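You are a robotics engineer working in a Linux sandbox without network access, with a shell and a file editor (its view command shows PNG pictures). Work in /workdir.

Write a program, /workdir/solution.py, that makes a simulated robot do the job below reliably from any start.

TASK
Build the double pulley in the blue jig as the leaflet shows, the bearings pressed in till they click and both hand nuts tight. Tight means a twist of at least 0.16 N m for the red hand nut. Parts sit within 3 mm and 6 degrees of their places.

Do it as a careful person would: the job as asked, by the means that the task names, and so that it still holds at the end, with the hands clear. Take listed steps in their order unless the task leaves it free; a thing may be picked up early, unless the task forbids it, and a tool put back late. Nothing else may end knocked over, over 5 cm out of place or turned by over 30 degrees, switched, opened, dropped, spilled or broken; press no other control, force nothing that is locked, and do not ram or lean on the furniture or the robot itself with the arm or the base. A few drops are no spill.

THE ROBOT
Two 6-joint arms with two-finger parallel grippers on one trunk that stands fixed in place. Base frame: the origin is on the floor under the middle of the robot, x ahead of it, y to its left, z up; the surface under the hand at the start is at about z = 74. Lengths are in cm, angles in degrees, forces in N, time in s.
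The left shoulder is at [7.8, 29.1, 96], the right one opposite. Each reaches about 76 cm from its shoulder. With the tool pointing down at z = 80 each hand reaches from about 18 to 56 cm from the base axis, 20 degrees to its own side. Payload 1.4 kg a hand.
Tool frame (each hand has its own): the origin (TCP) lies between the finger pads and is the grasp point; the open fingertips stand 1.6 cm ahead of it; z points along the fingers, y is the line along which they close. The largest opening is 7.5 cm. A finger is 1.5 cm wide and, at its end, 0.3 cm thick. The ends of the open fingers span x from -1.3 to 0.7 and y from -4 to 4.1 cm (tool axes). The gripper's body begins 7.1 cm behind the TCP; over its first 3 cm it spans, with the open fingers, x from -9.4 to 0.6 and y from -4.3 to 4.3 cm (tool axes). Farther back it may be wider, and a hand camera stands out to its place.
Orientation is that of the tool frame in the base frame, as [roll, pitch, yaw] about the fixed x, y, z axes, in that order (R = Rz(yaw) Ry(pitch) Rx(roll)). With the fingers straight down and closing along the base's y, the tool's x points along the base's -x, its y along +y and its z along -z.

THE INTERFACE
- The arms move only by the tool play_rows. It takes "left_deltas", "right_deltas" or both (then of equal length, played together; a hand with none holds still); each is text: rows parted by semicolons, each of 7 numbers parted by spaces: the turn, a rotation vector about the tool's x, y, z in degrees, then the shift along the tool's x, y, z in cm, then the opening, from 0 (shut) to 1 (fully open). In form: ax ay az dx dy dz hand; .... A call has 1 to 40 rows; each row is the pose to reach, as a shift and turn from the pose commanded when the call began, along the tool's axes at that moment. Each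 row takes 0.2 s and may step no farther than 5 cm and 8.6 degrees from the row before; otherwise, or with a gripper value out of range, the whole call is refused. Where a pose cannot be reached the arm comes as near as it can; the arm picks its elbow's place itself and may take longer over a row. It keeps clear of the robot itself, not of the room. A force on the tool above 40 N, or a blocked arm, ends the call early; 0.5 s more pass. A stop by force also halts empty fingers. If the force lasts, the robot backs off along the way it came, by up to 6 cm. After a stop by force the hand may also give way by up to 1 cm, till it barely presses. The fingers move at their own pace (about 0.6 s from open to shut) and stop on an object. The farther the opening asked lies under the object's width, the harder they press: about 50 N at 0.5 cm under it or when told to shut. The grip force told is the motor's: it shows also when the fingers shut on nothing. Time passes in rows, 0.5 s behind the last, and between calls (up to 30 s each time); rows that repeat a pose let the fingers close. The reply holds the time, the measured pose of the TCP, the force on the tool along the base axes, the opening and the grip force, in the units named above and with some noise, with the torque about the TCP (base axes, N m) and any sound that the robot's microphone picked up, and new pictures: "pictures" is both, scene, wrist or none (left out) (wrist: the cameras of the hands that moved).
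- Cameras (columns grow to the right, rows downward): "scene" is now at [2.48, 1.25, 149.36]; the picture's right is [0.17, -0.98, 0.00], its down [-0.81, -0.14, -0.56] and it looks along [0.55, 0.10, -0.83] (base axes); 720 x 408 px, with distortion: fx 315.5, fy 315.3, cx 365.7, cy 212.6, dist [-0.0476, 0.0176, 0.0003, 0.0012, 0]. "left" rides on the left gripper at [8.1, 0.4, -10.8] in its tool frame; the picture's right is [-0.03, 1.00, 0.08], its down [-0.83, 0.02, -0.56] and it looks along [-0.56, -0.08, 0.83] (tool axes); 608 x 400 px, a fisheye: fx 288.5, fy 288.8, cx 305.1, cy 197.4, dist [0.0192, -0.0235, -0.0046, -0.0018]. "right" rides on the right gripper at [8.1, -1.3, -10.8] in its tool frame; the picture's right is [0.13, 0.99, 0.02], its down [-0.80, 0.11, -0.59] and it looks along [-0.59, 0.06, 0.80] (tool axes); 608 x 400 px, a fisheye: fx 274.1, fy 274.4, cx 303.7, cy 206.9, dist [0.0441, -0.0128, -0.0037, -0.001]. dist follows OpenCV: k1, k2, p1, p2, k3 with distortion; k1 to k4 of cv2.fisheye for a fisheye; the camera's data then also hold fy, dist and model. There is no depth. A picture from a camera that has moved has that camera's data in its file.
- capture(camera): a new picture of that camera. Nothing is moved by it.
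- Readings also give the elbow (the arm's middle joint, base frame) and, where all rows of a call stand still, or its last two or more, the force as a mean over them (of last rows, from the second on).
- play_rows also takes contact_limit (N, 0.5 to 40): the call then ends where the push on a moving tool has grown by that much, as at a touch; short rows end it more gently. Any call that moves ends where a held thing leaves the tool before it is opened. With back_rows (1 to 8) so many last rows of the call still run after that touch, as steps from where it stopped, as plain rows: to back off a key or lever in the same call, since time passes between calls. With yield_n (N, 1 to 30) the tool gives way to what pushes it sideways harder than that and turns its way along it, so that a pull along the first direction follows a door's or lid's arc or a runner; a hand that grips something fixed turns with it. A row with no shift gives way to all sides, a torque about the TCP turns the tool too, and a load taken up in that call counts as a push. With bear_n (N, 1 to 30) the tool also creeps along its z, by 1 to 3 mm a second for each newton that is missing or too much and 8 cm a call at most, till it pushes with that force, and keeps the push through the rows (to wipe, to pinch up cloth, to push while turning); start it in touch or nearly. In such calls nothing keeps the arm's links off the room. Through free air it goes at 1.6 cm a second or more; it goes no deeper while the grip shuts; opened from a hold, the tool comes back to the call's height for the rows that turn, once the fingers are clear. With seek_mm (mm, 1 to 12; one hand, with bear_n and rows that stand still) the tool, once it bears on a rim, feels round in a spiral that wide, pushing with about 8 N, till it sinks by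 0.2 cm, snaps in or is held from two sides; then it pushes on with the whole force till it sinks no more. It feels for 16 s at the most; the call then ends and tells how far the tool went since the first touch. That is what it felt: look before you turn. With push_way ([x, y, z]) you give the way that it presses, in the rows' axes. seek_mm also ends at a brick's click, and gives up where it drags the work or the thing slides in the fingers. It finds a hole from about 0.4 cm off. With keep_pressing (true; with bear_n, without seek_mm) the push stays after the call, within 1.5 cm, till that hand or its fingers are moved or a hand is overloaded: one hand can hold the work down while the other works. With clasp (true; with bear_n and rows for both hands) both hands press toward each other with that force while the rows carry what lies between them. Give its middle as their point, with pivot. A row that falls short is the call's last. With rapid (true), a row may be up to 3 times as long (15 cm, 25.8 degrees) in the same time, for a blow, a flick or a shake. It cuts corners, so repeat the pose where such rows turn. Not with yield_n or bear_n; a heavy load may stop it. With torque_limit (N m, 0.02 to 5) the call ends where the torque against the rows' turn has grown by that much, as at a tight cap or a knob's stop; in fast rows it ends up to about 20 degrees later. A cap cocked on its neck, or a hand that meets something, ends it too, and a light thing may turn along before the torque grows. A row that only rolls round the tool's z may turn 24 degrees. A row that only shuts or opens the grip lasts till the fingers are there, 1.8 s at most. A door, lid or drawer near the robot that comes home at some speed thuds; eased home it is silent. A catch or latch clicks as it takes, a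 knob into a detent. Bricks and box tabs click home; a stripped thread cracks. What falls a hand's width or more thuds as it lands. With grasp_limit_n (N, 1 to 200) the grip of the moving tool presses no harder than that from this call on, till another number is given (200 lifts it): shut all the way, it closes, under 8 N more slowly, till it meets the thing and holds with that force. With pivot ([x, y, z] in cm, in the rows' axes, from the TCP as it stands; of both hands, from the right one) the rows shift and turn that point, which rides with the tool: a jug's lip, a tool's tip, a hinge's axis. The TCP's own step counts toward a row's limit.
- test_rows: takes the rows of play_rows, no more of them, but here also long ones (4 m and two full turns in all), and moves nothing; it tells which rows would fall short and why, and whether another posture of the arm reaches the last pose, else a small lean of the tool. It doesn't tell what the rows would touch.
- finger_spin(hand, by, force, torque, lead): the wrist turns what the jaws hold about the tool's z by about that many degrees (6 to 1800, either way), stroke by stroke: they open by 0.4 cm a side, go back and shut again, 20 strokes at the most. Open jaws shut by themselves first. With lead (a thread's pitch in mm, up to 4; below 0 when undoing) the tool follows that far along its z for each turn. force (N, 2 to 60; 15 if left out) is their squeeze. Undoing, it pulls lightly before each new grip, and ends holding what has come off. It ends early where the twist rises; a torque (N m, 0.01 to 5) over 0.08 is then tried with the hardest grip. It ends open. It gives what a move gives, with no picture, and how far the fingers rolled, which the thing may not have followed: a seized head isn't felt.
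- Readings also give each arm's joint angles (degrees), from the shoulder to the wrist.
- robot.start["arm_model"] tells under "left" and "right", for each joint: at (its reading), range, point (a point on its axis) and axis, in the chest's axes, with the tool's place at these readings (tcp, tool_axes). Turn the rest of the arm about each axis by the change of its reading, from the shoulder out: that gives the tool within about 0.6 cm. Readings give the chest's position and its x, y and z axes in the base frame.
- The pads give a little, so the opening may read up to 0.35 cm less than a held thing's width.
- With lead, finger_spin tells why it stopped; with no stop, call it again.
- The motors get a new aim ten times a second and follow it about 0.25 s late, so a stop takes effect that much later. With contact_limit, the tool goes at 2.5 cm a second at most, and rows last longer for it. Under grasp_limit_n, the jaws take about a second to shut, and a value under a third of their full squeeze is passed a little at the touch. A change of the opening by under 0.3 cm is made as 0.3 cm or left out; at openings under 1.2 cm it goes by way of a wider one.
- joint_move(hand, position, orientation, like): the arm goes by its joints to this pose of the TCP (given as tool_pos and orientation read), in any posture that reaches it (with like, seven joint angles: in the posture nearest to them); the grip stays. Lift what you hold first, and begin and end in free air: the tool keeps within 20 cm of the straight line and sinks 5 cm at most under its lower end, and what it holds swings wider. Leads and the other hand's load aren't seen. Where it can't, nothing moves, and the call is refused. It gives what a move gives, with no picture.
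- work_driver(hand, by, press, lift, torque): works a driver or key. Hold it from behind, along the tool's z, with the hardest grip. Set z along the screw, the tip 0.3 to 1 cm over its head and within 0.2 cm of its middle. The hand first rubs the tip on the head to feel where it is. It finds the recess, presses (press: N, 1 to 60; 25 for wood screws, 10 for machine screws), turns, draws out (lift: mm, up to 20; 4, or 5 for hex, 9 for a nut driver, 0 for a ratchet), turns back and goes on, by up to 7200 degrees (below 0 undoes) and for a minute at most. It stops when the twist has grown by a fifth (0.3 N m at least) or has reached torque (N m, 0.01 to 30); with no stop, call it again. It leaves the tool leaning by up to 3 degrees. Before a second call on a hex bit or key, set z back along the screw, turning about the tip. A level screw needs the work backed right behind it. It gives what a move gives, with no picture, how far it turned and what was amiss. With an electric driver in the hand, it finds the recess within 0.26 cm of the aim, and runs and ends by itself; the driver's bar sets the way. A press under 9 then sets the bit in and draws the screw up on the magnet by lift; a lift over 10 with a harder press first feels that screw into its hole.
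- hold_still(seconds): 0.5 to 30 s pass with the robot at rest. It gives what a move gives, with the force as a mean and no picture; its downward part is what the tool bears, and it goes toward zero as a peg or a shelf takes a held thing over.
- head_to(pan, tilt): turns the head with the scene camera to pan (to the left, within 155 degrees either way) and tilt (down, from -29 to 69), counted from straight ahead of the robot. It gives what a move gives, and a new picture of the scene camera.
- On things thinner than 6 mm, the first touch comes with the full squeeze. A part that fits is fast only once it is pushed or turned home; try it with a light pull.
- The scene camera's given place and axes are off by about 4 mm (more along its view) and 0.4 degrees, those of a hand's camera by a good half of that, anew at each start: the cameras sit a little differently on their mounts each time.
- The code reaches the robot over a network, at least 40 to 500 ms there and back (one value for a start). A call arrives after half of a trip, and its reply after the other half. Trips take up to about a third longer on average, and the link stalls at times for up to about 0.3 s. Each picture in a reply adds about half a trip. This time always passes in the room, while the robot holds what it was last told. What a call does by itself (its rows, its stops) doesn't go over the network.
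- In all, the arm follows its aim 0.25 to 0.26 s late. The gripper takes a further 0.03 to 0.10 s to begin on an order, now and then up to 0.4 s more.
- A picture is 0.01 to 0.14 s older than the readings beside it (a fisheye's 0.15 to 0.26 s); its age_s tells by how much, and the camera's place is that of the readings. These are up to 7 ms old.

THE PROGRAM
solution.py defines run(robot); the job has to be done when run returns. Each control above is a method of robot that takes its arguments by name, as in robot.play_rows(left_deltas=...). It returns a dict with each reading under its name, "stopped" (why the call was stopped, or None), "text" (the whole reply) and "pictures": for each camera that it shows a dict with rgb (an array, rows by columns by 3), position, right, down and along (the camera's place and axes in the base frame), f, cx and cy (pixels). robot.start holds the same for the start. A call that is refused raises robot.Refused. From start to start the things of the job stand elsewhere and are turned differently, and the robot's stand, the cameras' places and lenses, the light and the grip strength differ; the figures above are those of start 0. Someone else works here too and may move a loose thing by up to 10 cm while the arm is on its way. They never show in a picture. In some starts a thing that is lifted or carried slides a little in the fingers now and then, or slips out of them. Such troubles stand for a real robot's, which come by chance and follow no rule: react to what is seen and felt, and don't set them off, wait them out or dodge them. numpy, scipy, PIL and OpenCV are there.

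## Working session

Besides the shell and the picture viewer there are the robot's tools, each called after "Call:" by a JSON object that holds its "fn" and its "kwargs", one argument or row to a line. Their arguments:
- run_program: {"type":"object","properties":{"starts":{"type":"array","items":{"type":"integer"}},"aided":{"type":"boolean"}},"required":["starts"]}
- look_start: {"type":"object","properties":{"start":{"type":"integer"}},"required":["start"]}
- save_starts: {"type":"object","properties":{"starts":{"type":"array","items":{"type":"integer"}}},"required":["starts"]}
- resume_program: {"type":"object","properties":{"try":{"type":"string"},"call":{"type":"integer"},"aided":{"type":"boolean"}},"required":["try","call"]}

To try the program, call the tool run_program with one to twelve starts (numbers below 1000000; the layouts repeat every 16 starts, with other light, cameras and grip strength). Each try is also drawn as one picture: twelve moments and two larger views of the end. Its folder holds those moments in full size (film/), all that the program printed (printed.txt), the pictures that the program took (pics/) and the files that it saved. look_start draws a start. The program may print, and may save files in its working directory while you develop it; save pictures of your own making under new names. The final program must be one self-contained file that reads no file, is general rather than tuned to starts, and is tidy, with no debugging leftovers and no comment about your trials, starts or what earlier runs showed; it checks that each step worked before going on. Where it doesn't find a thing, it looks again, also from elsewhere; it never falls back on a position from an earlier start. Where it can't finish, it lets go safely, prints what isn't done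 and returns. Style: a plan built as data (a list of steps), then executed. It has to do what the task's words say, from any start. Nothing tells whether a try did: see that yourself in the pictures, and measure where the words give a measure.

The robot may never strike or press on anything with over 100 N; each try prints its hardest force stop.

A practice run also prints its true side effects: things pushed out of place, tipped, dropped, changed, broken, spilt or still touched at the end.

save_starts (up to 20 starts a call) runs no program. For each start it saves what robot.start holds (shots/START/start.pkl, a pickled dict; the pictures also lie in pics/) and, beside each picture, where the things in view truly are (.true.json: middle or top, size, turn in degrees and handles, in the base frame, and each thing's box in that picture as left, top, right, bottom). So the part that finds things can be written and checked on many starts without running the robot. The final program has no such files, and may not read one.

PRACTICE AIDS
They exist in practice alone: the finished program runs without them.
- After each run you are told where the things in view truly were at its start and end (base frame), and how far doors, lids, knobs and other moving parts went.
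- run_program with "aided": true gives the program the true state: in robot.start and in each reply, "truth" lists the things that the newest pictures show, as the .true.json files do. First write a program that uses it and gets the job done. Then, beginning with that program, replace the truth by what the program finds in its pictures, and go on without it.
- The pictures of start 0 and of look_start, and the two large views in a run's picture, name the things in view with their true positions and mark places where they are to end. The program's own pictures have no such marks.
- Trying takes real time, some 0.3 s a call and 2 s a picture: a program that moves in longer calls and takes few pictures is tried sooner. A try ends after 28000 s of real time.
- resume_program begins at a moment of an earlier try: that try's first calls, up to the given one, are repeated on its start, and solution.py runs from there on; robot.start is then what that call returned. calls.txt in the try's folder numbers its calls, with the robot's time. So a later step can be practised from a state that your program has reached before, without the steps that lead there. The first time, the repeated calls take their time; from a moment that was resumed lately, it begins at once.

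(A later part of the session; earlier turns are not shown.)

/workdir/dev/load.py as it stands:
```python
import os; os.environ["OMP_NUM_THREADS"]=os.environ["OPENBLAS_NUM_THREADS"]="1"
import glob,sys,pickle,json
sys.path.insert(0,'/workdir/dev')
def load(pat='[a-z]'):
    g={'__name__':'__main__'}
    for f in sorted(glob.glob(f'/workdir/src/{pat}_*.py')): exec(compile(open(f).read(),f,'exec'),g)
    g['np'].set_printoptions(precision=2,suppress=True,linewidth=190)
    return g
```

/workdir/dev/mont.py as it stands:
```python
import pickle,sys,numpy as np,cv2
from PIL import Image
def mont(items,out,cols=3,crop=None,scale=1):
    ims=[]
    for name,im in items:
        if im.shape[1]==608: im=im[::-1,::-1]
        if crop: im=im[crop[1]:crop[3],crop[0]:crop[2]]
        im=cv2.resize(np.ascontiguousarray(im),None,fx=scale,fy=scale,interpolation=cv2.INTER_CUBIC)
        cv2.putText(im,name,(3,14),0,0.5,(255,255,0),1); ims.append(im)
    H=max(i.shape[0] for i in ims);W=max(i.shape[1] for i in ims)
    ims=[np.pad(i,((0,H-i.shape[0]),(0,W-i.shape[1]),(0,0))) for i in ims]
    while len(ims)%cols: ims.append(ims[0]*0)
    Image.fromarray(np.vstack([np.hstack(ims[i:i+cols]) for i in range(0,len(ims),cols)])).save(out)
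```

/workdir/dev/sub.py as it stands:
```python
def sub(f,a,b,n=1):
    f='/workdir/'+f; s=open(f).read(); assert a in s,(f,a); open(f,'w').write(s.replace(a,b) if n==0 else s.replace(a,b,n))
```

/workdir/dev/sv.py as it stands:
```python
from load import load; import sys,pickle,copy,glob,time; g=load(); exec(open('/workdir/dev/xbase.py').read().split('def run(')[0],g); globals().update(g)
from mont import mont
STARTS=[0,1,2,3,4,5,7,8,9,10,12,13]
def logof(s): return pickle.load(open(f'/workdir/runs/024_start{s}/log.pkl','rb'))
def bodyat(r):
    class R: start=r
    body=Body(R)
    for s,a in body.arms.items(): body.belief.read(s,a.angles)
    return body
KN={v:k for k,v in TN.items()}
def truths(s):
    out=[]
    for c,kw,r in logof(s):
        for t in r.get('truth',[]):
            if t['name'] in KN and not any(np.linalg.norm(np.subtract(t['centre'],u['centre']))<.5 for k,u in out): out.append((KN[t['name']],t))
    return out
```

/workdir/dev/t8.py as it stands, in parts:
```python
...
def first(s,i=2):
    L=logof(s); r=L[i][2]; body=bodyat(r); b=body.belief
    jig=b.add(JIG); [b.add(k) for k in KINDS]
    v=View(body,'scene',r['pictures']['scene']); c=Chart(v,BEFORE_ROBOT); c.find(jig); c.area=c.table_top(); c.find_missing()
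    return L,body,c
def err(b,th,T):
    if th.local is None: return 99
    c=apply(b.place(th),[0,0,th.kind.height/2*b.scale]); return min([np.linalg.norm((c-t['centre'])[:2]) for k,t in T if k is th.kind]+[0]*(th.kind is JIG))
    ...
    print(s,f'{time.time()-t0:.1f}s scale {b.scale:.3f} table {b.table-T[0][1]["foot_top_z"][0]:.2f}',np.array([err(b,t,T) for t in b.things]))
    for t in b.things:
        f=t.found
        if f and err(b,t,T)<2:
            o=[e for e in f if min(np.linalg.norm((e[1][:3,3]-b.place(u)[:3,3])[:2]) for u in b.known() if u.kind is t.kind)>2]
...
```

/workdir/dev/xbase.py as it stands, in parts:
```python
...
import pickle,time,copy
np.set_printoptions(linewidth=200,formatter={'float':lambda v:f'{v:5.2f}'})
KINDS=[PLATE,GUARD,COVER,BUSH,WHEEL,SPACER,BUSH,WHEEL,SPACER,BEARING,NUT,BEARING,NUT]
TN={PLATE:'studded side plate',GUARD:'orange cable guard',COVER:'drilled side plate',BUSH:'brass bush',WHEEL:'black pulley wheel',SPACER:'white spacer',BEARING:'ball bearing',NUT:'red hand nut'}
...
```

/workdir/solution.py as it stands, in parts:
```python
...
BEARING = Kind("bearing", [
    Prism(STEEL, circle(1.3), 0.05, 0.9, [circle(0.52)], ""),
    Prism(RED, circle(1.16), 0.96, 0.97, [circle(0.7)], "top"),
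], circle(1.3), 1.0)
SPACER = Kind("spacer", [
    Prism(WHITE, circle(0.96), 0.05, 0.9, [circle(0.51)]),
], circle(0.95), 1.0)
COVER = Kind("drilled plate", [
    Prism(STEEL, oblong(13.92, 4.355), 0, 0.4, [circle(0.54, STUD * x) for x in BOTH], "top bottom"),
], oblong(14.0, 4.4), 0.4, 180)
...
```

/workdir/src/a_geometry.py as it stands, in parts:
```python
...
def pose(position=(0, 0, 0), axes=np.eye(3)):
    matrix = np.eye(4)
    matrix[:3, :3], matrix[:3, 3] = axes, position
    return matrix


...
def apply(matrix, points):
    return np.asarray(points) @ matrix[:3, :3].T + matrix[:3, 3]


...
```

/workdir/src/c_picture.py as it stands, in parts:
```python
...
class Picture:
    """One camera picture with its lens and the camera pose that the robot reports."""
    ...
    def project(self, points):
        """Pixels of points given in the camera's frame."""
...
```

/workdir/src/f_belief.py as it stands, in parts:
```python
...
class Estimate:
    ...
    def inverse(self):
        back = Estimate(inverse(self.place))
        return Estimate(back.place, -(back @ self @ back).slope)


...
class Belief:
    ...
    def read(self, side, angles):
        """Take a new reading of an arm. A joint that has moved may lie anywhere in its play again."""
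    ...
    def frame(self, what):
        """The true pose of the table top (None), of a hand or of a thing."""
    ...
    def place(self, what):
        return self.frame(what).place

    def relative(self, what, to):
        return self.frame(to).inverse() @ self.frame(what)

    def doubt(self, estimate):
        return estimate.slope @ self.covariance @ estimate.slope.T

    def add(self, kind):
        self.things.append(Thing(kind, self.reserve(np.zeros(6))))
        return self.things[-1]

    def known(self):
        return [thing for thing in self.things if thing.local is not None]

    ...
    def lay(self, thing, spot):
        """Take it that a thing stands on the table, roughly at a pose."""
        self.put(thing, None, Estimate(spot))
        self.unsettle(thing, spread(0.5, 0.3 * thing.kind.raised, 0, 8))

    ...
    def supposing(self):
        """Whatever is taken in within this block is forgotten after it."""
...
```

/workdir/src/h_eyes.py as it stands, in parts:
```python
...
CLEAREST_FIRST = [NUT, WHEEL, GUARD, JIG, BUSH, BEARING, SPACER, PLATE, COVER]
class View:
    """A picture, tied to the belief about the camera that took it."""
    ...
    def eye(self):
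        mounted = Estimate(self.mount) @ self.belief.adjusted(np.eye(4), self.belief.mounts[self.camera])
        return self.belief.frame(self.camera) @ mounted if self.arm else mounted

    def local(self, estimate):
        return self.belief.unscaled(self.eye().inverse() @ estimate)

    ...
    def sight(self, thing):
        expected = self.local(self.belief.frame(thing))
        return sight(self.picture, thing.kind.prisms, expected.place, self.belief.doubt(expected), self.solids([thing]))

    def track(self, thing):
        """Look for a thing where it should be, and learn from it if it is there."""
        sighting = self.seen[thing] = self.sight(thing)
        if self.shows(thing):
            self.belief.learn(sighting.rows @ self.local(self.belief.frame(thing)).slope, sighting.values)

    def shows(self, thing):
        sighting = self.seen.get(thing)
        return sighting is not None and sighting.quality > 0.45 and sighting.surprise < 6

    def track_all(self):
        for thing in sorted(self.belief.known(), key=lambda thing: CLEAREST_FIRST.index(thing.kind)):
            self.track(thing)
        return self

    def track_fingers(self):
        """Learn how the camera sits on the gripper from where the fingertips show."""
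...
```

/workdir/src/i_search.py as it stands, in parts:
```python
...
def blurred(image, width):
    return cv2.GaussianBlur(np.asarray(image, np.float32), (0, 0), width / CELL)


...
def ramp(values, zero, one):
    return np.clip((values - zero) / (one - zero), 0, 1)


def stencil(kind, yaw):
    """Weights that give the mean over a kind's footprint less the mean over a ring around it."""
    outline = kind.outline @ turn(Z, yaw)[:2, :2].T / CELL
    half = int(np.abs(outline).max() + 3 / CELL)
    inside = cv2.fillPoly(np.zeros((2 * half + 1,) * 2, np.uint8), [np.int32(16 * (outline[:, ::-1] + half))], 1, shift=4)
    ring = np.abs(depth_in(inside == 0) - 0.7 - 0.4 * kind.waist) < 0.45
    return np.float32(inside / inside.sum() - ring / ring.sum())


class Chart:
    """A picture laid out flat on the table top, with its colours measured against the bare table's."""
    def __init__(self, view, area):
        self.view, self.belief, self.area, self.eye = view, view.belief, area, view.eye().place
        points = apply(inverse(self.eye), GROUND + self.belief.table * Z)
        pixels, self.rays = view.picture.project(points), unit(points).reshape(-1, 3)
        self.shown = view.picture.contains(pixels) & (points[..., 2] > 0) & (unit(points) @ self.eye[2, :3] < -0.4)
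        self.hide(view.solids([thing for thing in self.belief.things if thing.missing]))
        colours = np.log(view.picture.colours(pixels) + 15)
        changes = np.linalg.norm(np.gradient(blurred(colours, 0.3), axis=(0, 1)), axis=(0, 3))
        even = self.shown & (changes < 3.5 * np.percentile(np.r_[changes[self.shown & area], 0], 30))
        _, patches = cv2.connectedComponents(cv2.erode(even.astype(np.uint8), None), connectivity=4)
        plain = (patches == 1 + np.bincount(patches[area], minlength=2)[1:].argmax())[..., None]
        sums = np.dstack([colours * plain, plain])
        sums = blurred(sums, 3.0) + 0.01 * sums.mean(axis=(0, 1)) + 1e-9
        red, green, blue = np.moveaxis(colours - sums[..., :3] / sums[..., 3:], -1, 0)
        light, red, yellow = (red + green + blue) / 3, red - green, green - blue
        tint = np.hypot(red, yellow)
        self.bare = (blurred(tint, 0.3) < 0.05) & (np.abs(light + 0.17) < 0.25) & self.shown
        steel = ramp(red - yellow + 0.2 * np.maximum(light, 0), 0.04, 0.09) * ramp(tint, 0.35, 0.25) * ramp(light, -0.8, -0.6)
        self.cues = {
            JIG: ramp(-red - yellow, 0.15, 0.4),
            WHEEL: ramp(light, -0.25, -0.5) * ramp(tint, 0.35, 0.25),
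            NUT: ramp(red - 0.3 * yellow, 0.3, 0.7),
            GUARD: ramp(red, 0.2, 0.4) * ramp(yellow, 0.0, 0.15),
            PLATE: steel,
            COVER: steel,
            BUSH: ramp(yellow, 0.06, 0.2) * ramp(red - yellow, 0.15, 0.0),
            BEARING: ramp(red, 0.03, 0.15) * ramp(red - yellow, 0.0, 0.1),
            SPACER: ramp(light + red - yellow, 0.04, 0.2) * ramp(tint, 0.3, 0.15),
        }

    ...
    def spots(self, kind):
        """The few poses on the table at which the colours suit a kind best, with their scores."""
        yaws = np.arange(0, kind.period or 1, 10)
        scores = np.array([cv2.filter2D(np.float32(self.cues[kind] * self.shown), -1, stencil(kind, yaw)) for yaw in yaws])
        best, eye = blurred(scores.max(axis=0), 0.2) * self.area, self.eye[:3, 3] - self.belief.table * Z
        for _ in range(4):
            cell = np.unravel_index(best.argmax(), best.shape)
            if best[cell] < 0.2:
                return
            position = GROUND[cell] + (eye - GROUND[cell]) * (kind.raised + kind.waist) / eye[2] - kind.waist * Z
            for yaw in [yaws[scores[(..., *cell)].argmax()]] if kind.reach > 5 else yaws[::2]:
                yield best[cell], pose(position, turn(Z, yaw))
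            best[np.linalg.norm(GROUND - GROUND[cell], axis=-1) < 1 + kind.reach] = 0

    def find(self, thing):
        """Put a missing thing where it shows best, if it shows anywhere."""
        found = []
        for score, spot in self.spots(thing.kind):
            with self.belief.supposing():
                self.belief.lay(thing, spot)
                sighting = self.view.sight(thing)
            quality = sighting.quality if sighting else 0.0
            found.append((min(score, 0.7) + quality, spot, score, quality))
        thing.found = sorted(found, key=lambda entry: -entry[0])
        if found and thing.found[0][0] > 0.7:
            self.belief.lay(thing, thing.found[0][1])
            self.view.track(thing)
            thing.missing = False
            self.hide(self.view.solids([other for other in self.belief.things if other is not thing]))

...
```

View /workdir/dev/v0.png

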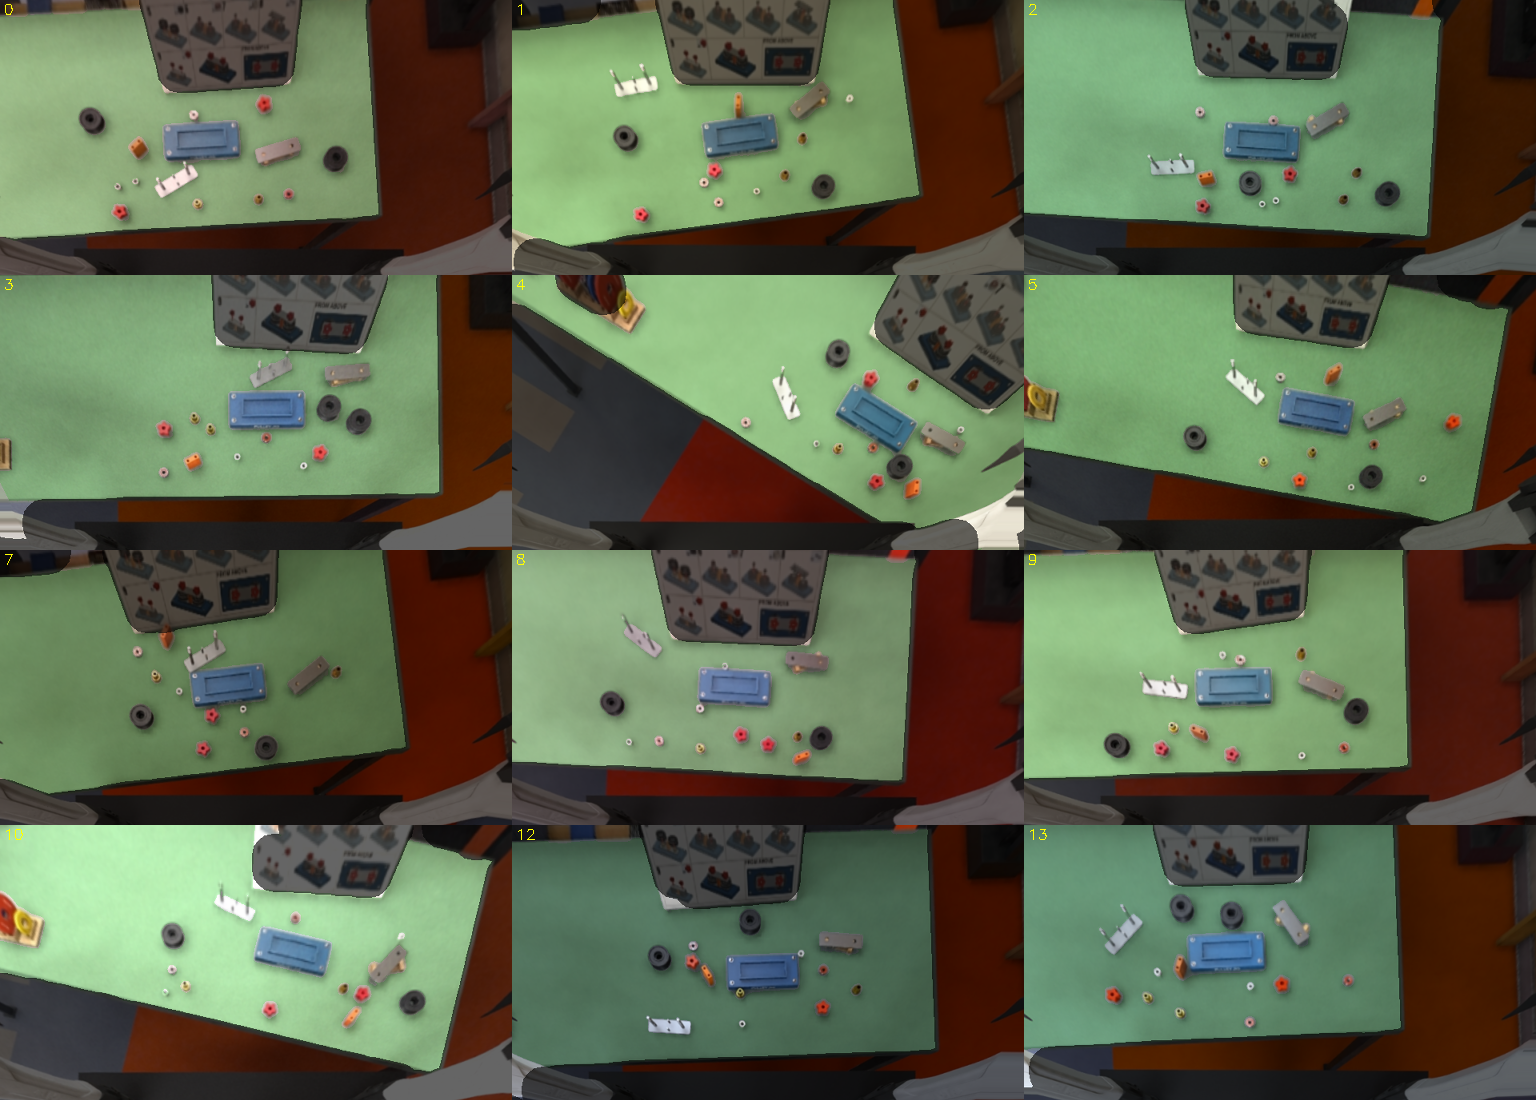

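```bash
cd /workdir/dev && python - <<'E'
from sub import sub
f='src/i_search.py'
sub(f,'''    """Weights that give the mean over a kind's footprint less the mean over a ring around it."""''','''    """Weights for the mean over a kind's footprint, and for that over a ring around it."""''')
sub(f,'def stencil(','def stencils(')
sub(f,'return np.float32(inside / inside.sum() - ring / ring.sum())','return np.float32(inside / inside.sum()), np.float32(ring / ring.sum())')
sub(f,'''        scores = np.array([cv2.filter2D(np.float32(self.cues[kind] * self.shown), -1, stencil(kind, yaw)) for yaw in yaws])
''','''        cue = np.float32(self.cues[kind] * self.shown)
        crowded = np.maximum(cue, np.float32(self.shown & ~self.bare) * (1.3 if kind.reach < 1.5 else 0))
        scores = np.array([cv2.filter2D(cue, -1, footprint) - cv2.filter2D(crowded, -1, ring)
                           for footprint, ring in (stencils(kind, yaw) for yaw in yaws)])
''')
sub(f,'- 0.7 - 0.4 * kind.waist) < 0.45','- 0.9 - 0.35 * kind.waist) < 0.4')
sub(f,'''            quality = sighting.quality if sighting else 0.0
            found.append((min(score, 0.7)''','''            quality = (sighting.quality * sighting.count + 0.4 * 30) / (sighting.count + 30) if sighting else 0.3
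            found.append((min(score, 0.75)''')
sub(f,'''BEARING: ramp(red, 0.03, 0.15) * ramp(red - yellow, 0.0, 0.1),''','''BEARING: ramp(red, 0.03, 0.15) * ramp(blurred(yellow - 0.5 * red, 0.6), 0.01, -0.02),''')
sub('dev/t8.py',"    for t in b.things:\n","    for t in b.things:\n        if err(b,t,T)>2: print('    ',t.kind.name,[(round(e[0],2),e[1][:2,3],round(e[2],2)) for e in t.found[:3]])\n")
E
sed -i "s/^np.set_printoptions(linewidth=200,/np.set_printoptions(legacy='1.25',linewidth=200,/" xbase.py
python t8.py 2 | cut -c1-170; python t8.py 3 | grep -v scale;  python t8.py 4 | grep -v scale
```

```text
0 2.9s scale 0.979 table 0.13 [ 0.00  0.71  0.83  0.92  0.87  0.77  0.67  1.00  1.02  0.63  0.87  0.83  1.29  0.71]
1 3.2s scale 0.953 table 0.74 [ 0.00  0.38  0.25  0.23  0.24  0.39  0.08  0.30  0.30  0.12  0.18  0.20  0.11  0.22]
2 3.6s scale 0.973 table 0.64 [ 0.00  0.90  0.89  1.14  1.23  0.93  0.93  1.13  1.22  0.88  1.07  1.11  0.89  1.01]
3 3.5s scale 0.981 table -0.71 [ 0.00  0.20  0.31  0.10  0.38  0.13  0.15  0.41  0.07  0.35  0.22  0.62  0.50  0.09]
4 3.5s scale 0.980 table -0.36 [ 0.00  0.53  0.48  0.60  0.55  0.68  0.71  0.65  0.56 25.98  0.45  0.37  0.39  0.48]
     spacer [(0.84, array([25.75, -78.65]), 0.51), (0.75, array([53.20, -72.96]), 0.32), (0.75, array([24.26, -77.41]), 0.4)]
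5 3.7s scale 0.936 table -1.05 [ 0.00  1.45  1.30  1.44  1.12  1.19  1.16  1.05  1.19  1.30  1.19  1.38  1.48  1.19]
7 3.5s scale 0.955 table 0.86 [ 0.00  0.32  0.43  0.63  0.36  0.28  0.08  0.69  0.33  0.27  0.29  0.03  0.41  0.09]
8 3.6s scale 0.923 table -0.08 [ 0.00  0.49  0.18  0.27  0.11  0.35 14.59  0.23  0.30  0.66  0.10  0.22 99.00  0.27]
     spacer [(1.17, array([46.03, 16.08]), 0.66), (1.03, array([35.64, 37.84]), 0.46), (0.8, array([59.14,  8.16]), 0.26)]
     bearing [(0.5, array([45.72, 15.81]), 0.23)]
9 3.5s scale 0.979 table 0.09 [ 0.00  0.28  0.32  0.46  0.38  0.42  0.53  0.24  0.34  0.36  0.44  0.19  0.45  0.21]
10 3.6s scale 0.949 table 1.07 [ 0.00  1.32  0.56  0.62  1.34  0.55  0.38  0.71  1.46  0.96  1.40  0.68  1.77  0.54]
12 3.7s scale 0.928 table -0.06 [ 0.00  0.22  0.19  0.18  0.13  0.11  0.16  0.10  0.22  0.04  0.02  0.15  0.18  0.12]
13 3.6s scale 0.980 table 0.62 [ 0.00  0.74  0.52  0.25  0.46  0.53  0.31  0.54  0.47  0.54  0.10  0.61  0.27  0.17]
jig            true min [ 1.43  0.87  0.68] med [ 1.50  0.91  0.75] false max [ 0.54  0.25  0.29]
studded plate  true min [ 1.41  0.78  0.66] med [ 1.55  0.84  0.80] false max [ 1.19  0.95  0.44]
guard          true min [ 1.42  0.85  0.67] med [ 1.46  0.94  0.71] false max [ 1.18  0.86  0.71]
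drilled plate  true min [ 1.36  0.77  0.61] med [ 1.43  0.88  0.68] false max [ 1.03  0.59  0.52]
bush           true min [ 1.22  0.64  0.57] med [ 1.36  0.83  0.61] false max [ 0.84  0.45  0.45]
wheel          true min [ 1.38  0.68  0.66] med [ 1.46  0.93  0.71] false max [ 0.96  0.63  0.37]
spacer         true min [ 0.83  0.27  0.53] med [ 1.21  0.62  0.59] false max [ 0.80  0.39  0.53]
bearing        true min [ 0.74  0.41  0.29] med [ 1.10  0.88  0.40] false max [ 0.64  0.28  0.36]
hand nut       true min [ 1.32  0.67  0.61] med [ 1.41  0.79  0.67] false max [ 1.12  0.80  0.42]
     bearing [(1.32, array([65.72, -17.08]), 0.76), (1.09, array([49.66, 20.95]), 0.79), (0.58, array([72.14, 73.81]), 0.27)]
jig            true min [ 1.44  0.87  0.69] med [ 1.49  0.91  0.74] false max [ 0.53  0.25  0.28]
studded plate  true min [ 1.41  0.77  0.66] med [ 1.55  0.83  0.80] false max [ 1.17  0.95  0.42]
guard          true min [ 1.42  0.85  0.67] med [ 1.46  0.95  0.71] false max [ 1.16  0.93  0.43]
drilled plate  true min [ 1.34  0.79  0.59] med [ 1.42  0.87  0.67] false max [ 0.93  0.56  0.46]
bush           true min [ 1.26  0.65  0.56] med [ 1.36  0.84  0.61] false max [ 0.86  0.42  0.46]
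wheel          true min [ 1.39  0.71  0.64] med [ 1.46  0.93  0.71] false max [ 0.98  0.67  0.39]
spacer         true min [ 0.79  0.27  0.52] med [ 1.21  0.60  0.58] false max [ 0.78  0.36  0.49]
bearing        true min [ 0.91  0.62  0.29] med [ 1.09  0.87  0.36] false max [ 0.75  0.44  0.34]
hand nut       true min [ 1.32  0.68  0.62] med [ 1.41  0.80  0.66] false max [ 1.11  0.90  0.43]
     drilled plate [(0.91, array([65.74, -54.86]), 0.54), (0.84, array([81.92, 42.22]), 0.2), (0.72, array([44.90, -56.33]), 0.38)]
     spacer [(0.76, array([77.43, -37.81]), 0.38)]
     spacer [(0.75, array([76.94, -5.16]), 0.39)]
jig            true min [ 1.44  0.87  0.69] med [ 1.50  0.91  0.75] false max [ 0.54  0.25  0.29]
studded plate  true min [ 1.44  0.78  0.69] med [ 1.54  0.84  0.79] false max [ 1.15  0.94  0.41]
guard          true min [ 1.42  0.82  0.67] med [ 1.46  0.95  0.71] false max [ 1.17  0.82  0.44]
drilled plate  true min [ 1.34  0.75  0.59] med [ 1.42  0.88  0.67] false max [ 1.07  0.60  0.54]
bush           true min [ 1.22  0.68  0.54] med [ 1.34  0.84  0.60] false max [ 0.84  0.43  0.46]
wheel          true min [ 1.37  0.67  0.66] med [ 1.46  0.94  0.71] false max [ 1.12  0.71  0.48]
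spacer         true min [ 0.80  0.26  0.51] med [ 1.19  0.59  0.58] false max [ 0.78  0.40  0.45]
bearing        true min [ 0.72  0.42  0.26] med [ 1.11  0.84  0.39] false max [ 0.73  0.41  0.44]
hand nut       true min [ 1.36  0.71  0.62] med [ 1.41  0.78  0.67] false max [ 1.10  0.74  0.44]
```

```bash
cd /workdir/dev && python - <<'E'
from sub import sub
f='src/h_eyes.py'
sub(f,'''    def track_all(self):
        for thing in sorted(self.belief.known(), key=lambda thing: CLEAREST_FIRST.index(thing.kind)):
            self.track(thing)
        return self
''','''    def track_all(self, first=None):
        for thing in sorted(self.belief.known(), key=lambda thing: (thing is not first, CLEAREST_FIRST.index(thing.kind))):
            self.track(thing)
        return self

    def align(self):
        """Track all things while the camera's pose is still vague: begin with the one that makes the rest fit best."""
        merits = {None: 0.0}
        for anchor in self.belief.known():
            if anchor.kind.reach > 2 and self.sight(anchor):
                with self.belief.supposing():
                    self.track_all(anchor)
                merits[anchor] = sum(self.seen[thing].quality - 0.45 for thing in self.seen if self.shows(thing))
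        self.merits = merits
        return self.track_all(max(merits, key=merits.get))
''')
E
cat > t9.py <<'E'
from t8 import *
st={}
for s in STARTS[int(sys.argv[1])::2]:
    L,body,c=first(s); b=body.belief; T=truths(s); seen=set(); out=[]
    for ctl,kw,r in L[5:]:
        if ctl!='capture':
            body.reply=r
            for k,a in body.arms.items(): b.read(k,a.angles)
            continue
        side=kw['camera']; t0=time.time(); v=View(body,side,r['pictures'][side]); m=''
        if side not in seen: f=v.track_fingers(); v.align(); seen.add(side); m=f'fing {f.quality:.2f} '+' '.join(f'{k.kind.name[:2]}{x:.1f}' for k,x in v.merits.items() if k)
        else: v.track_all()
        print(f'{s:2d}',side[0],f'{time.time()-t0:4.1f}s',' '.join(f'{int(v.seen[t].quality*100):2d}/{v.seen[t].surprise:1.0f}' if v.seen.get(t) else '  . ' for t in b.things),m)
        out.append((copy.deepcopy(b.angles),b.mean.copy(),b.covariance.copy(),[vars(t).copy() for t in b.things],body.reply,v))
    print(f'    scale {b.scale:.3f} table {b.table-T[0][1]["foot_top_z"][0]:.2f}',np.array([err(b,t,T) for t in b.things]))
E
python t9.py 0 > o0 & python t9.py 1 > o1; wait; cat o0 o1
```

```text
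 0 l  1.9s 74/1 56/2 79/2 65/1   .  86/3 69/3   .    .  67/4   .  66/2 45/2   .  fing 0.57 ji2.0 st2.0 gu2.0 wh2.1 ha2.1
 0 l  0.3s 73/1 60/2 83/1 55/1 65/1 86/2 69/1 64/2 81/2 70/1 44/2 65/2 43/2   .  
 0 l  0.2s 76/2 76/2 80/1 55/2 68/2   .  64/1 59/1 81/2   .  47/2 68/2 43/2   .  
 0 r  1.0s 79/1   .    .  73/2   .    .    .    .  80/3   .  47/1 77/2   .    .  fing 0.57 ji1.3 dr1.3 wh1.3 ha1.3
 0 r  0.2s 78/1 69/1 83/1 72/2 72/1 89/2   .  77/1 80/1   .  49/2 81/1 55/1   .  
 0 r  0.3s 77/1 67/2   .  70/1 68/1   .  42/1 62/1 81/2 40/2 77/1 79/1 54/2 71/2 
    scale 0.976 table 0.23 [ 0.00  0.68  0.69  0.96  0.75  0.58  0.67  0.89  1.08  0.56  0.90  0.83  0.86  0.61]
 2 l  0.9s 76/2 76/2 89/1   .    .    .    .    .    .    .  51/1   .  41/2   .  fing 0.60 ji1.1 st1.1 gu1.1
 2 l  0.3s 75/1 85/2 88/1 56/1 75/1 83/1 67/2 74/1 84/2 71/1 37/2 77/2 43/2   .  
 2 l  0.3s 73/1 88/2 86/2 56/2   .  80/1 64/2 69/1 82/2 69/1 34/2 79/1 42/2   .  
 2 r  0.9s 78/2   .    .  61/2 72/1   .    .    .  67/2   .  38/2 73/2   .    .  fing 0.55 ji1.3 dr1.3 wh1.3
 2 r  0.3s 73/1 64/1 83/1 57/1 63/1 84/2 63/1 80/1 89/2 63/1 38/2 71/3 56/1 68/3 
 2 r  0.2s 72/1 27/3 78/1 57/2 56/2 80/2 66/1   .    .  62/2   .  74/3 51/1 68/3 
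    scale 0.971 table 0.54 [ 0.00  0.75  0.77  1.05  1.19  0.87  0.88  1.05  1.25  0.83  1.05  1.03  0.79  0.98]
 4 l  0.4s   .  69/1   .    .    .  87/1   .    .    .    .    .    .  51/2   .  fing 0.63 st0.7 wh0.7
 4 l  0.2s 67/1 65/1   .  65/1 75/1 84/2 52/2 65/2 83/2   .  47/2 61/2 50/2 65/1 
 4 l  0.2s 65/1 64/2 70/2 53/1   .  81/2   .  60/1 80/2  0/0   .  72/3 17/1 62/2 
 4 r  3.1s 75/1 67/1 73/2 54/2 75/2 85/1 53/2 64/2 72/3  4/1 48/2 70/3 37/3 72/1 fing 0.60 ji2.7 st2.7 gu2.7 dr2.8 wh2.7 wh2.7 ha2.7 ha2.7
 4 r  0.2s 77/1 56/1   .  52/2 56/1 86/1 50/2 68/2 76/1   .  73/1 81/3 51/2 81/2 
 4 r  0.1s 78/2 62/3   .    .  61/1 86/1   .    .    .    .    .    .  50/2 75/2 
    scale 0.977 table -0.15 [ 0.00  0.47  0.44  0.62  0.46  0.64  0.70  0.67  0.54 25.98  0.49  0.36  0.37  0.45]
 7 l  1.2s 72/2 58/2 73/2   .  61/2 76/4 76/2   .    .    .    .    .  41/2   .  fing 0.56 ji1.4 st1.5 gu1.4 wh1.4
 7 l  0.3s 68/1 52/2 72/1 36/1 55/1 71/3 63/1 66/1 75/2 62/2 55/2 79/2 34/2 80/2 
 7 l  0.3s 67/1 53/2 79/1 33/1 56/1 72/3 65/1 62/1 75/2 73/2 59/2 79/1 45/2 77/1 
 7 r  0.9s 72/1 66/1   .  68/2   .    .    .  60/2 82/1 62/2   .    .    .    .  fing 0.55 ji1.4 st1.4 dr1.4
 7 r  0.3s 70/1 61/1 57/3 54/2 69/1 82/2 48/2 55/1 68/3 59/2 50/2 70/2 54/1 70/2 
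 7 r  0.3s 64/2 59/1 64/2 53/2 68/1 82/1 50/2 54/2 66/3 64/1 22/1 72/2 54/1 70/3 
    scale 0.957 table 0.63 [ 0.00  0.38  0.34  0.48  0.31  0.16  0.19  0.67  0.30  0.29  0.21  0.03  0.36  0.15]
 9 l  1.7s 82/1 82/1 87/2   .  75/2 78/1 74/4 87/1   .    .    .    .  49/3 92/1 fing 0.64 ji3.0 st3.0 gu3.1 wh2.6 ha3.1
 9 l  0.2s 80/1 87/1 85/2 63/1 69/1   .  66/1 80/1 86/2 92/1 58/2 80/2 48/2   .  
 9 l  0.2s 82/1 93/1 89/2 62/2   .    .  64/2 75/1 86/1 88/1 50/2 79/2 48/2   .  
 9 r  0.9s 79/3   .    .  75/2   .    .  50/2 82/1 76/2   .    .    .  54/1   .  fing 0.58 ji1.5 dr1.5 wh1.5
 9 r  0.2s 81/1 73/2 82/2 73/2 83/1 88/1 48/2 78/1 81/1   .    .  77/2 47/2 74/2 
 9 r  0.2s 80/1 66/2 77/2 66/2   .  85/1 50/2 76/1 84/1   .    .  76/3 37/2 72/2 
    scale 0.981 table 0.17 [ 0.00  0.25  0.30  0.28  0.32  0.37  0.27  0.23  0.23  0.32  0.36  0.17  0.21  0.22]
12 l  1.8s 76/2 78/2 86/2   .    .  74/1   .    .  86/2   .    .  82/1 51/2   .  fing 0.57 ji2.2 st2.2 gu2.2 wh2.2 wh2.2 ha2.2
12 l  0.3s 70/1 80/1 84/1 53/2 57/1 79/1 80/1 74/1 80/3 66/2 56/1 80/1 46/2 72/3 
12 l  0.3s 66/1 87/1 83/1 49/2 57/1 79/1 74/2   .  82/3 61/2 49/1 78/2 30/2 67/3 
12 r  1.4s 83/2   .    .  74/2   .  80/1   .  87/1   .  68/2 33/1   .    .  77/2 fing 0.56 ji2.0 dr2.0 wh2.0 ha2.0
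12 r  0.3s 77/1 91/1 82/1 66/2 82/1 87/2 71/1 72/1 85/1 68/1 46/1 80/2 68/1 77/3 
12 r  0.3s 70/1 77/2 78/1 52/2 86/1 81/2 69/1   .  84/1 68/1 75/2 74/2 59/1   .  
    scale 0.930 table 0.20 [ 0.00  0.23  0.16  0.13  0.11  0.10  0.11  0.12  0.21  0.05  0.02  0.14  0.15  0.18]
 1 l  1.8s 82/1 76/1 88/3   .    .  88/3   .    .    .    .    .  87/2 86/1   .  fing 0.61 ji2.4 st2.4 gu2.4 dr0.5 wh2.4 ha2.4
 1 l  0.3s 82/0 84/1 82/1 66/1 79/1 89/3 59/3 79/1 89/1 79/2 91/1 84/1 89/1   .  
 1 l  0.3s 78/1 85/1 76/2 57/2 72/1   .  60/2 74/1 85/2 75/1 89/1 82/2 86/1   .  
 1 r  1.3s 78/2   .  82/3 62/2 80/1   .  58/4 60/1 80/2   .    .    .    .    .  fing 0.61 ji1.9 gu1.9 dr1.9 wh1.9
 1 r  0.3s 76/1 69/1 78/2 57/1 61/1 87/2 65/2 68/1 72/3 66/1 56/2 77/2 51/2   .  
 1 r  0.3s 76/1 66/1 82/1 52/1 66/1   .  73/2 66/1 92/2 64/1 56/2 76/2 51/2 72/2 
    scale 0.953 table 0.60 [ 0.00  0.30  0.17  0.28  0.12  0.31  0.25  0.22  0.27  0.06  0.11  0.14  0.12  0.16]
 3 l  1.1s 76/2 67/2 93/1   .  75/1   .    .  73/1   .    .    .  82/2   .    .  fing 0.61 ji2.0 st2.0 gu1.9 ha1.9
 3 l  0.2s 75/1 64/2 86/2 59/1 70/1 85/1 83/2 70/1 87/2 83/2 48/2 82/1   .  78/3 
 3 l  0.3s 74/1 58/1 89/1 57/1 68/1 83/1 79/2 65/1 80/1 67/1 50/2 81/2   .  72/3 
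 3 r  2.0s 80/2 71/1   .  50/1   .  88/2 70/2   .  84/2   .  60/2   .    .  79/2 fing 0.61 ji2.2 st2.2 dr2.2 wh2.2 wh2.3 ha2.3
 3 r  0.3s 78/1 69/1 84/2 55/1 76/1 86/1 71/2 77/1 81/2 70/1 54/1 80/2 30/2 82/2 
 3 r  0.3s 79/1 75/1 85/1 63/1 71/2 89/1 81/1 77/1 87/1 67/1 51/1 74/2 50/2 82/2 
    scale 0.979 table -0.18 [ 0.00  0.14  0.25  0.13  0.31  0.17  0.19  0.36  0.14  0.26  0.19  0.47  0.29  0.12]
 5 l  0.5s   .  74/3   .    .    .  85/3   .    .    .    .    .    .    .    .  fing 0.64 st0.7 wh0.7
 5 l  0.2s 76/1 67/2 73/2 55/0 72/1 82/3   .  76/2   .    .    .    .  50/1 82/2 
 5 l  0.2s 76/1 76/1 78/2   .  69/1 79/4 64/2 73/1 84/2 59/1 53/1   .  51/1 82/2 
 5 r  1.1s 74/3   .  79/2 66/2   .    .    .    .    .    .  42/1 77/2 44/2   .  fing 0.57 ji1.1 gu1.2 dr1.2 ha1.2
 5 r  0.2s 71/2 54/2 77/2 55/2 63/1 83/1   .  59/1   .    .  81/1 76/1 41/2   .  
 5 r  0.2s 74/1 61/2 81/1 42/1 71/1 84/1   .  55/1   .    .    .    .  23/2   .  
    scale 0.934 table -0.48 [ 0.00  1.23  1.18  1.33  1.01  1.02  1.09  1.09  1.16  1.24  1.12  1.30  1.17  1.11]
 8 l  1.0s 66/2 55/2   .  33/2 61/1 80/2 30/2   .    .  72/4 81/1   .    .    .  fing 0.54 ji1.5 st1.5 wh1.5
 8 l  0.3s 68/1 57/1 75/1 47/2 63/1 81/2 31/1 65/1 81/2 76/2 65/1 72/2   .  75/2 
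 8 l  0.2s 66/1 62/1 73/2 37/2 70/2   .  48/3 65/1 75/1   .    .  72/2   .  75/2 
 8 r  0.6s 74/1   .    .  61/1   .    .    .    .  79/3   .    .    .    .    .  fing 0.50 ji0.8 dr0.8 wh0.8
 8 r  0.2s 78/1 64/1 84/1 60/2 69/1 90/1 25/1 58/1 76/3   .    .  81/2   .  76/2 
 8 r  0.3s 73/1 65/1 90/1 55/1 61/2   .  35/1 80/1 75/1 39/2 38/1 76/3   .  75/2 
    scale 0.922 table 0.11 [ 0.00  0.44  0.16  0.20  0.12  0.25 14.64  0.16  0.19  0.31  0.18  0.22 99.00  0.28]
10 l  1.0s 81/2 75/1   .    .  69/2   .    .    .  88/3 65/4 68/1   .  53/4   .  fing 0.69 ji1.8 st1.8 wh1.9
10 l  0.3s 77/1 71/1 79/1 63/1 68/1 86/2 59/2 81/1 84/3 62/2 58/1 73/2 28/1 80/3 
10 l  0.2s 77/1 77/1 75/1 76/1 57/1 84/2 52/2   .  88/2 67/1 59/1   .  32/1 77/2 
10 r  2.2s 79/1 72/2 81/1 64/2   .  75/1 61/2 53/1   .    .  43/2 82/3   .    .  fing 0.61 ji2.1 st2.1 gu2.1 dr2.1 wh2.1 ha2.1
10 r  0.3s 80/2 59/2 89/1 69/1 68/2 83/2 66/2 71/2 87/2 42/2 18/2 77/3 37/1 79/2 
10 r  0.2s 77/1 62/1   .    .  71/1   .    .  67/2 83/2   .  35/2   .  47/1 74/2 
    scale 0.946 table 0.83 [ 0.00  1.32  0.59  0.71  1.05  0.68  0.72  0.66  1.30  1.06  1.25  0.71  1.20  0.57]
13 l  3.0s 73/2 78/1 83/2 61/1 70/1 82/1 89/2 72/1 84/3 64/2   .  81/2   .    .  fing 0.60 ji3.5 st3.5 gu3.5 dr3.3 wh3.5 wh3.5 ha3.5
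13 l  0.3s 73/1 78/1 68/2 54/2 82/2 83/1 82/1 66/1 83/2 69/1 66/1 81/1 76/2 80/1 
13 l  0.2s 77/1 83/1 87/1 59/2   .  85/1 66/1   .  84/1 76/1   .    .  78/2 82/1 
13 r  1.1s 76/1   .    .  83/2   .  90/1   .    .  87/1   .  42/1   .    .  80/3 fing 0.56 ji1.9 dr1.9 wh1.9 ha1.9
13 r  0.3s 75/1 69/1 73/2 83/1 76/1 86/2 67/2 78/1 82/1 52/2 69/2 75/2 62/2 78/2 
13 r  0.3s 75/1 68/1 66/3 75/2 74/1 85/2 59/1   .  80/1 41/2 77/2   .  37/1 81/2 
    scale 0.985 table 0.29 [ 0.00  0.59  0.46  0.29  0.40  0.44  0.30  0.43  0.44  0.49  0.13  0.44  0.27  0.18]
```

```bash
cd /workdir/dev && cat > t10.py <<'E'
from t8 import *
import pickle
def views(s):
    L,body,c=first(s); b=body.belief; seen=set()
    for ctl,kw,r in L[5:]:
        if ctl!='capture':
            body.reply=r
            for k,a in body.arms.items(): b.read(k,a.angles)
            continue
        side=kw['camera']; v=View(body,side,r['pictures'][side])
        if side not in seen: v.track_fingers(); v.track_all(max([t for t in b.known() if v.sight(t)],key=lambda t:t.kind.reach*(t.kind is not COVER))); seen.add(side)
        else: v.track_all()
        yield body,v,c,r['pictures'][side]
if __name__=='__main__':
  cases=[]
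  for s in STARTS:
    T=truths(s)
    for body,v,c,data in views(s):
        b=body.belief
        for t in b.known():
            if t.kind in (BEARING,SPACER,COVER) and v.seen.get(t) and err(b,t,T)<2:
                e=v.local(b.frame(t)); cases.append(dict(s=s,kind=t.kind.name,q=v.seen[t].quality,data=data,place=e.place,cov=b.doubt(e)))
  pickle.dump(cases,open('cases.pkl','wb'))
  ims=[]
  for kind in ('bearing','spacer'):
    cs=sorted([c for c in cases if c['kind']==kind],key=lambda c:c['q'])
    for c in cs[:10]+cs[10::len(cs)//9][:10]:
        p=Picture(c['data']).project(apply(c['place'],[0,0,.5])); ims.append((f"{c['s']} {c['q']:.2f}",cv2.getRectSubPix(c['data']['rgb'],(40,40),tuple(p))[::-1,::-1]))
  mont(ims,'v0.png',cols=10,scale=3)
E
python t10.py && echo ok
```

```text
ok
```

View /workdir/dev/v0.png

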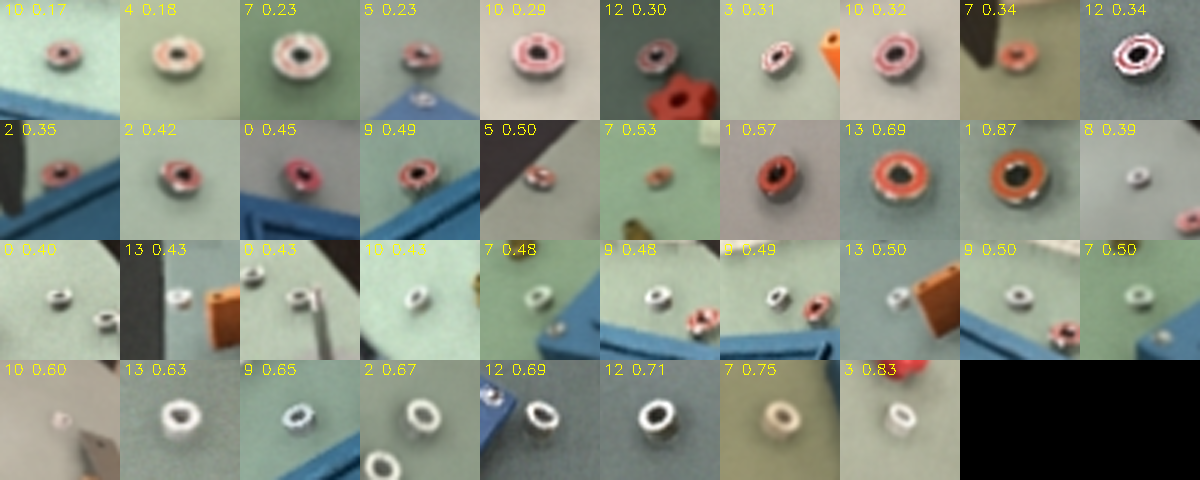

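```bash
cd /workdir/dev && cat > t11.py <<'E'
from t10 import *
def cands(ch,t):
    b=ch.belief; out=[]
    for score,spot in ch.spots(t.kind):
        with b.supposing(): b.lay(t,spot); g=ch.view.sight(t)
        q=(g.quality*g.count+12)/(g.count+30) if g else .3
        out.append((min(score,.75)+q,score,q,spot))
    return sorted(out,key=lambda e:-e[0])
res=[]
for s in STARTS[int(sys.argv[1])::2]:
    T=truths(s)
    for n,(body,v,c,data) in enumerate(views(s)):
        b=body.belief; area=c.area&(np.linalg.norm(GROUND[...,:2]-b.place(b.things[0])[:2,3],axis=-1)<55)
        for t in b.things:
            if err(b,t,T)>2:
                k,u=max([(k,u) for k,u in T if k is t.kind],key=lambda e:min(np.linalg.norm(b.place(o)[:2,3]-e[1]['centre'][:2]) for o in b.known() if o.kind is t.kind))
                b.lay(t,pose([*u['centre'][:2],0])); t.missing=False; v.track(t)
        full=Chart(v,area); done=set()
        for t in b.things[1:]:
            crop=lambda P:cv2.getRectSubPix(data['rgb'],(60,60),tuple(v.picture.project(apply(inverse(v.eye().place),P[:3,3]+Z*(b.table+.5)))))[::-1,::-1]
            if t.kind not in done:
                done.add(t.kind); f=cands(full,t)
                if f: res.append((t.kind.name,False,s,n,*f[0][:3],crop(f[0][3])))
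            if v.seen.get(t) and n%3==1 and v.seen[t].count>25:
                t.missing=True; f=cands(Chart(v,area),t); t.missing=False; P=b.relative(t,None).place
                f=[e for e in f if np.linalg.norm((e[3]-P)[:2,3])<1.5]
                res.append((t.kind.name,True,s,n,*(f[0][:3] if f else (0,0,0)),crop(P)))
pickle.dump(res,open(f'res{sys.argv[1]}.pkl','wb'))
E
cat > t12.py <<'E'
from sv import *
res=pickle.load(open('res0.pkl','rb'))+pickle.load(open('res1.pkl','rb')); ims=[]
for k in TN:
    t=sorted([r for r in res if r[0]==k.name and r[1]],key=lambda r:r[4]); f=sorted([r for r in res if r[0]==k.name and not r[1]],key=lambda r:-r[4])
    print(k.name.ljust(14),np.percentile([r[4] for r in t],[0,5,10,25,50]),'false',np.array([r[4] for r in f[:6]]))
    for r in t[:5]+(f+t[-1:]*5)[:5]: ims.append((f'{r[2]}.{r[3]} {r[5]:.1f} {r[6]:.2f}',r[7]))
mont(ims,'v0.png',cols=10,scale=2)
E
python t11.py 0 & python t11.py 1; wait; python t12.py
```

```text
studded plate  [ 0.00  0.00  0.00  0.67  1.28] false [ 0.98  0.89  0.88  0.85  0.84  0.83]
guard          [ 0.00  0.00  0.10  1.17  1.42] false [ 0.95  0.86  0.82  0.80  0.74  0.70]
drilled plate  [ 0.00  0.00  0.00  1.08  1.25] false [ 0.99  0.97  0.95  0.92  0.91  0.88]
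bush           [ 0.00  0.30  1.16  1.23  1.30] false [ 0.92  0.91  0.86  0.85  0.84  0.83]
wheel          [ 0.00  0.00  0.00  0.00  1.42] false [ 0.73  0.68  0.68  0.65  0.62  0.59]
spacer         [ 0.00  0.50  0.85  0.97  1.10] false [ 1.07  0.86  0.84  0.84  0.79  0.78]
bearing        [ 0.00  0.29  0.93  1.15  1.20] false [ 0.74  0.70  0.64  0.64  0.58  0.56]
hand nut       [ 0.00  0.77  1.27  1.37  1.42] false [ 0.74  0.68  0.45]
```

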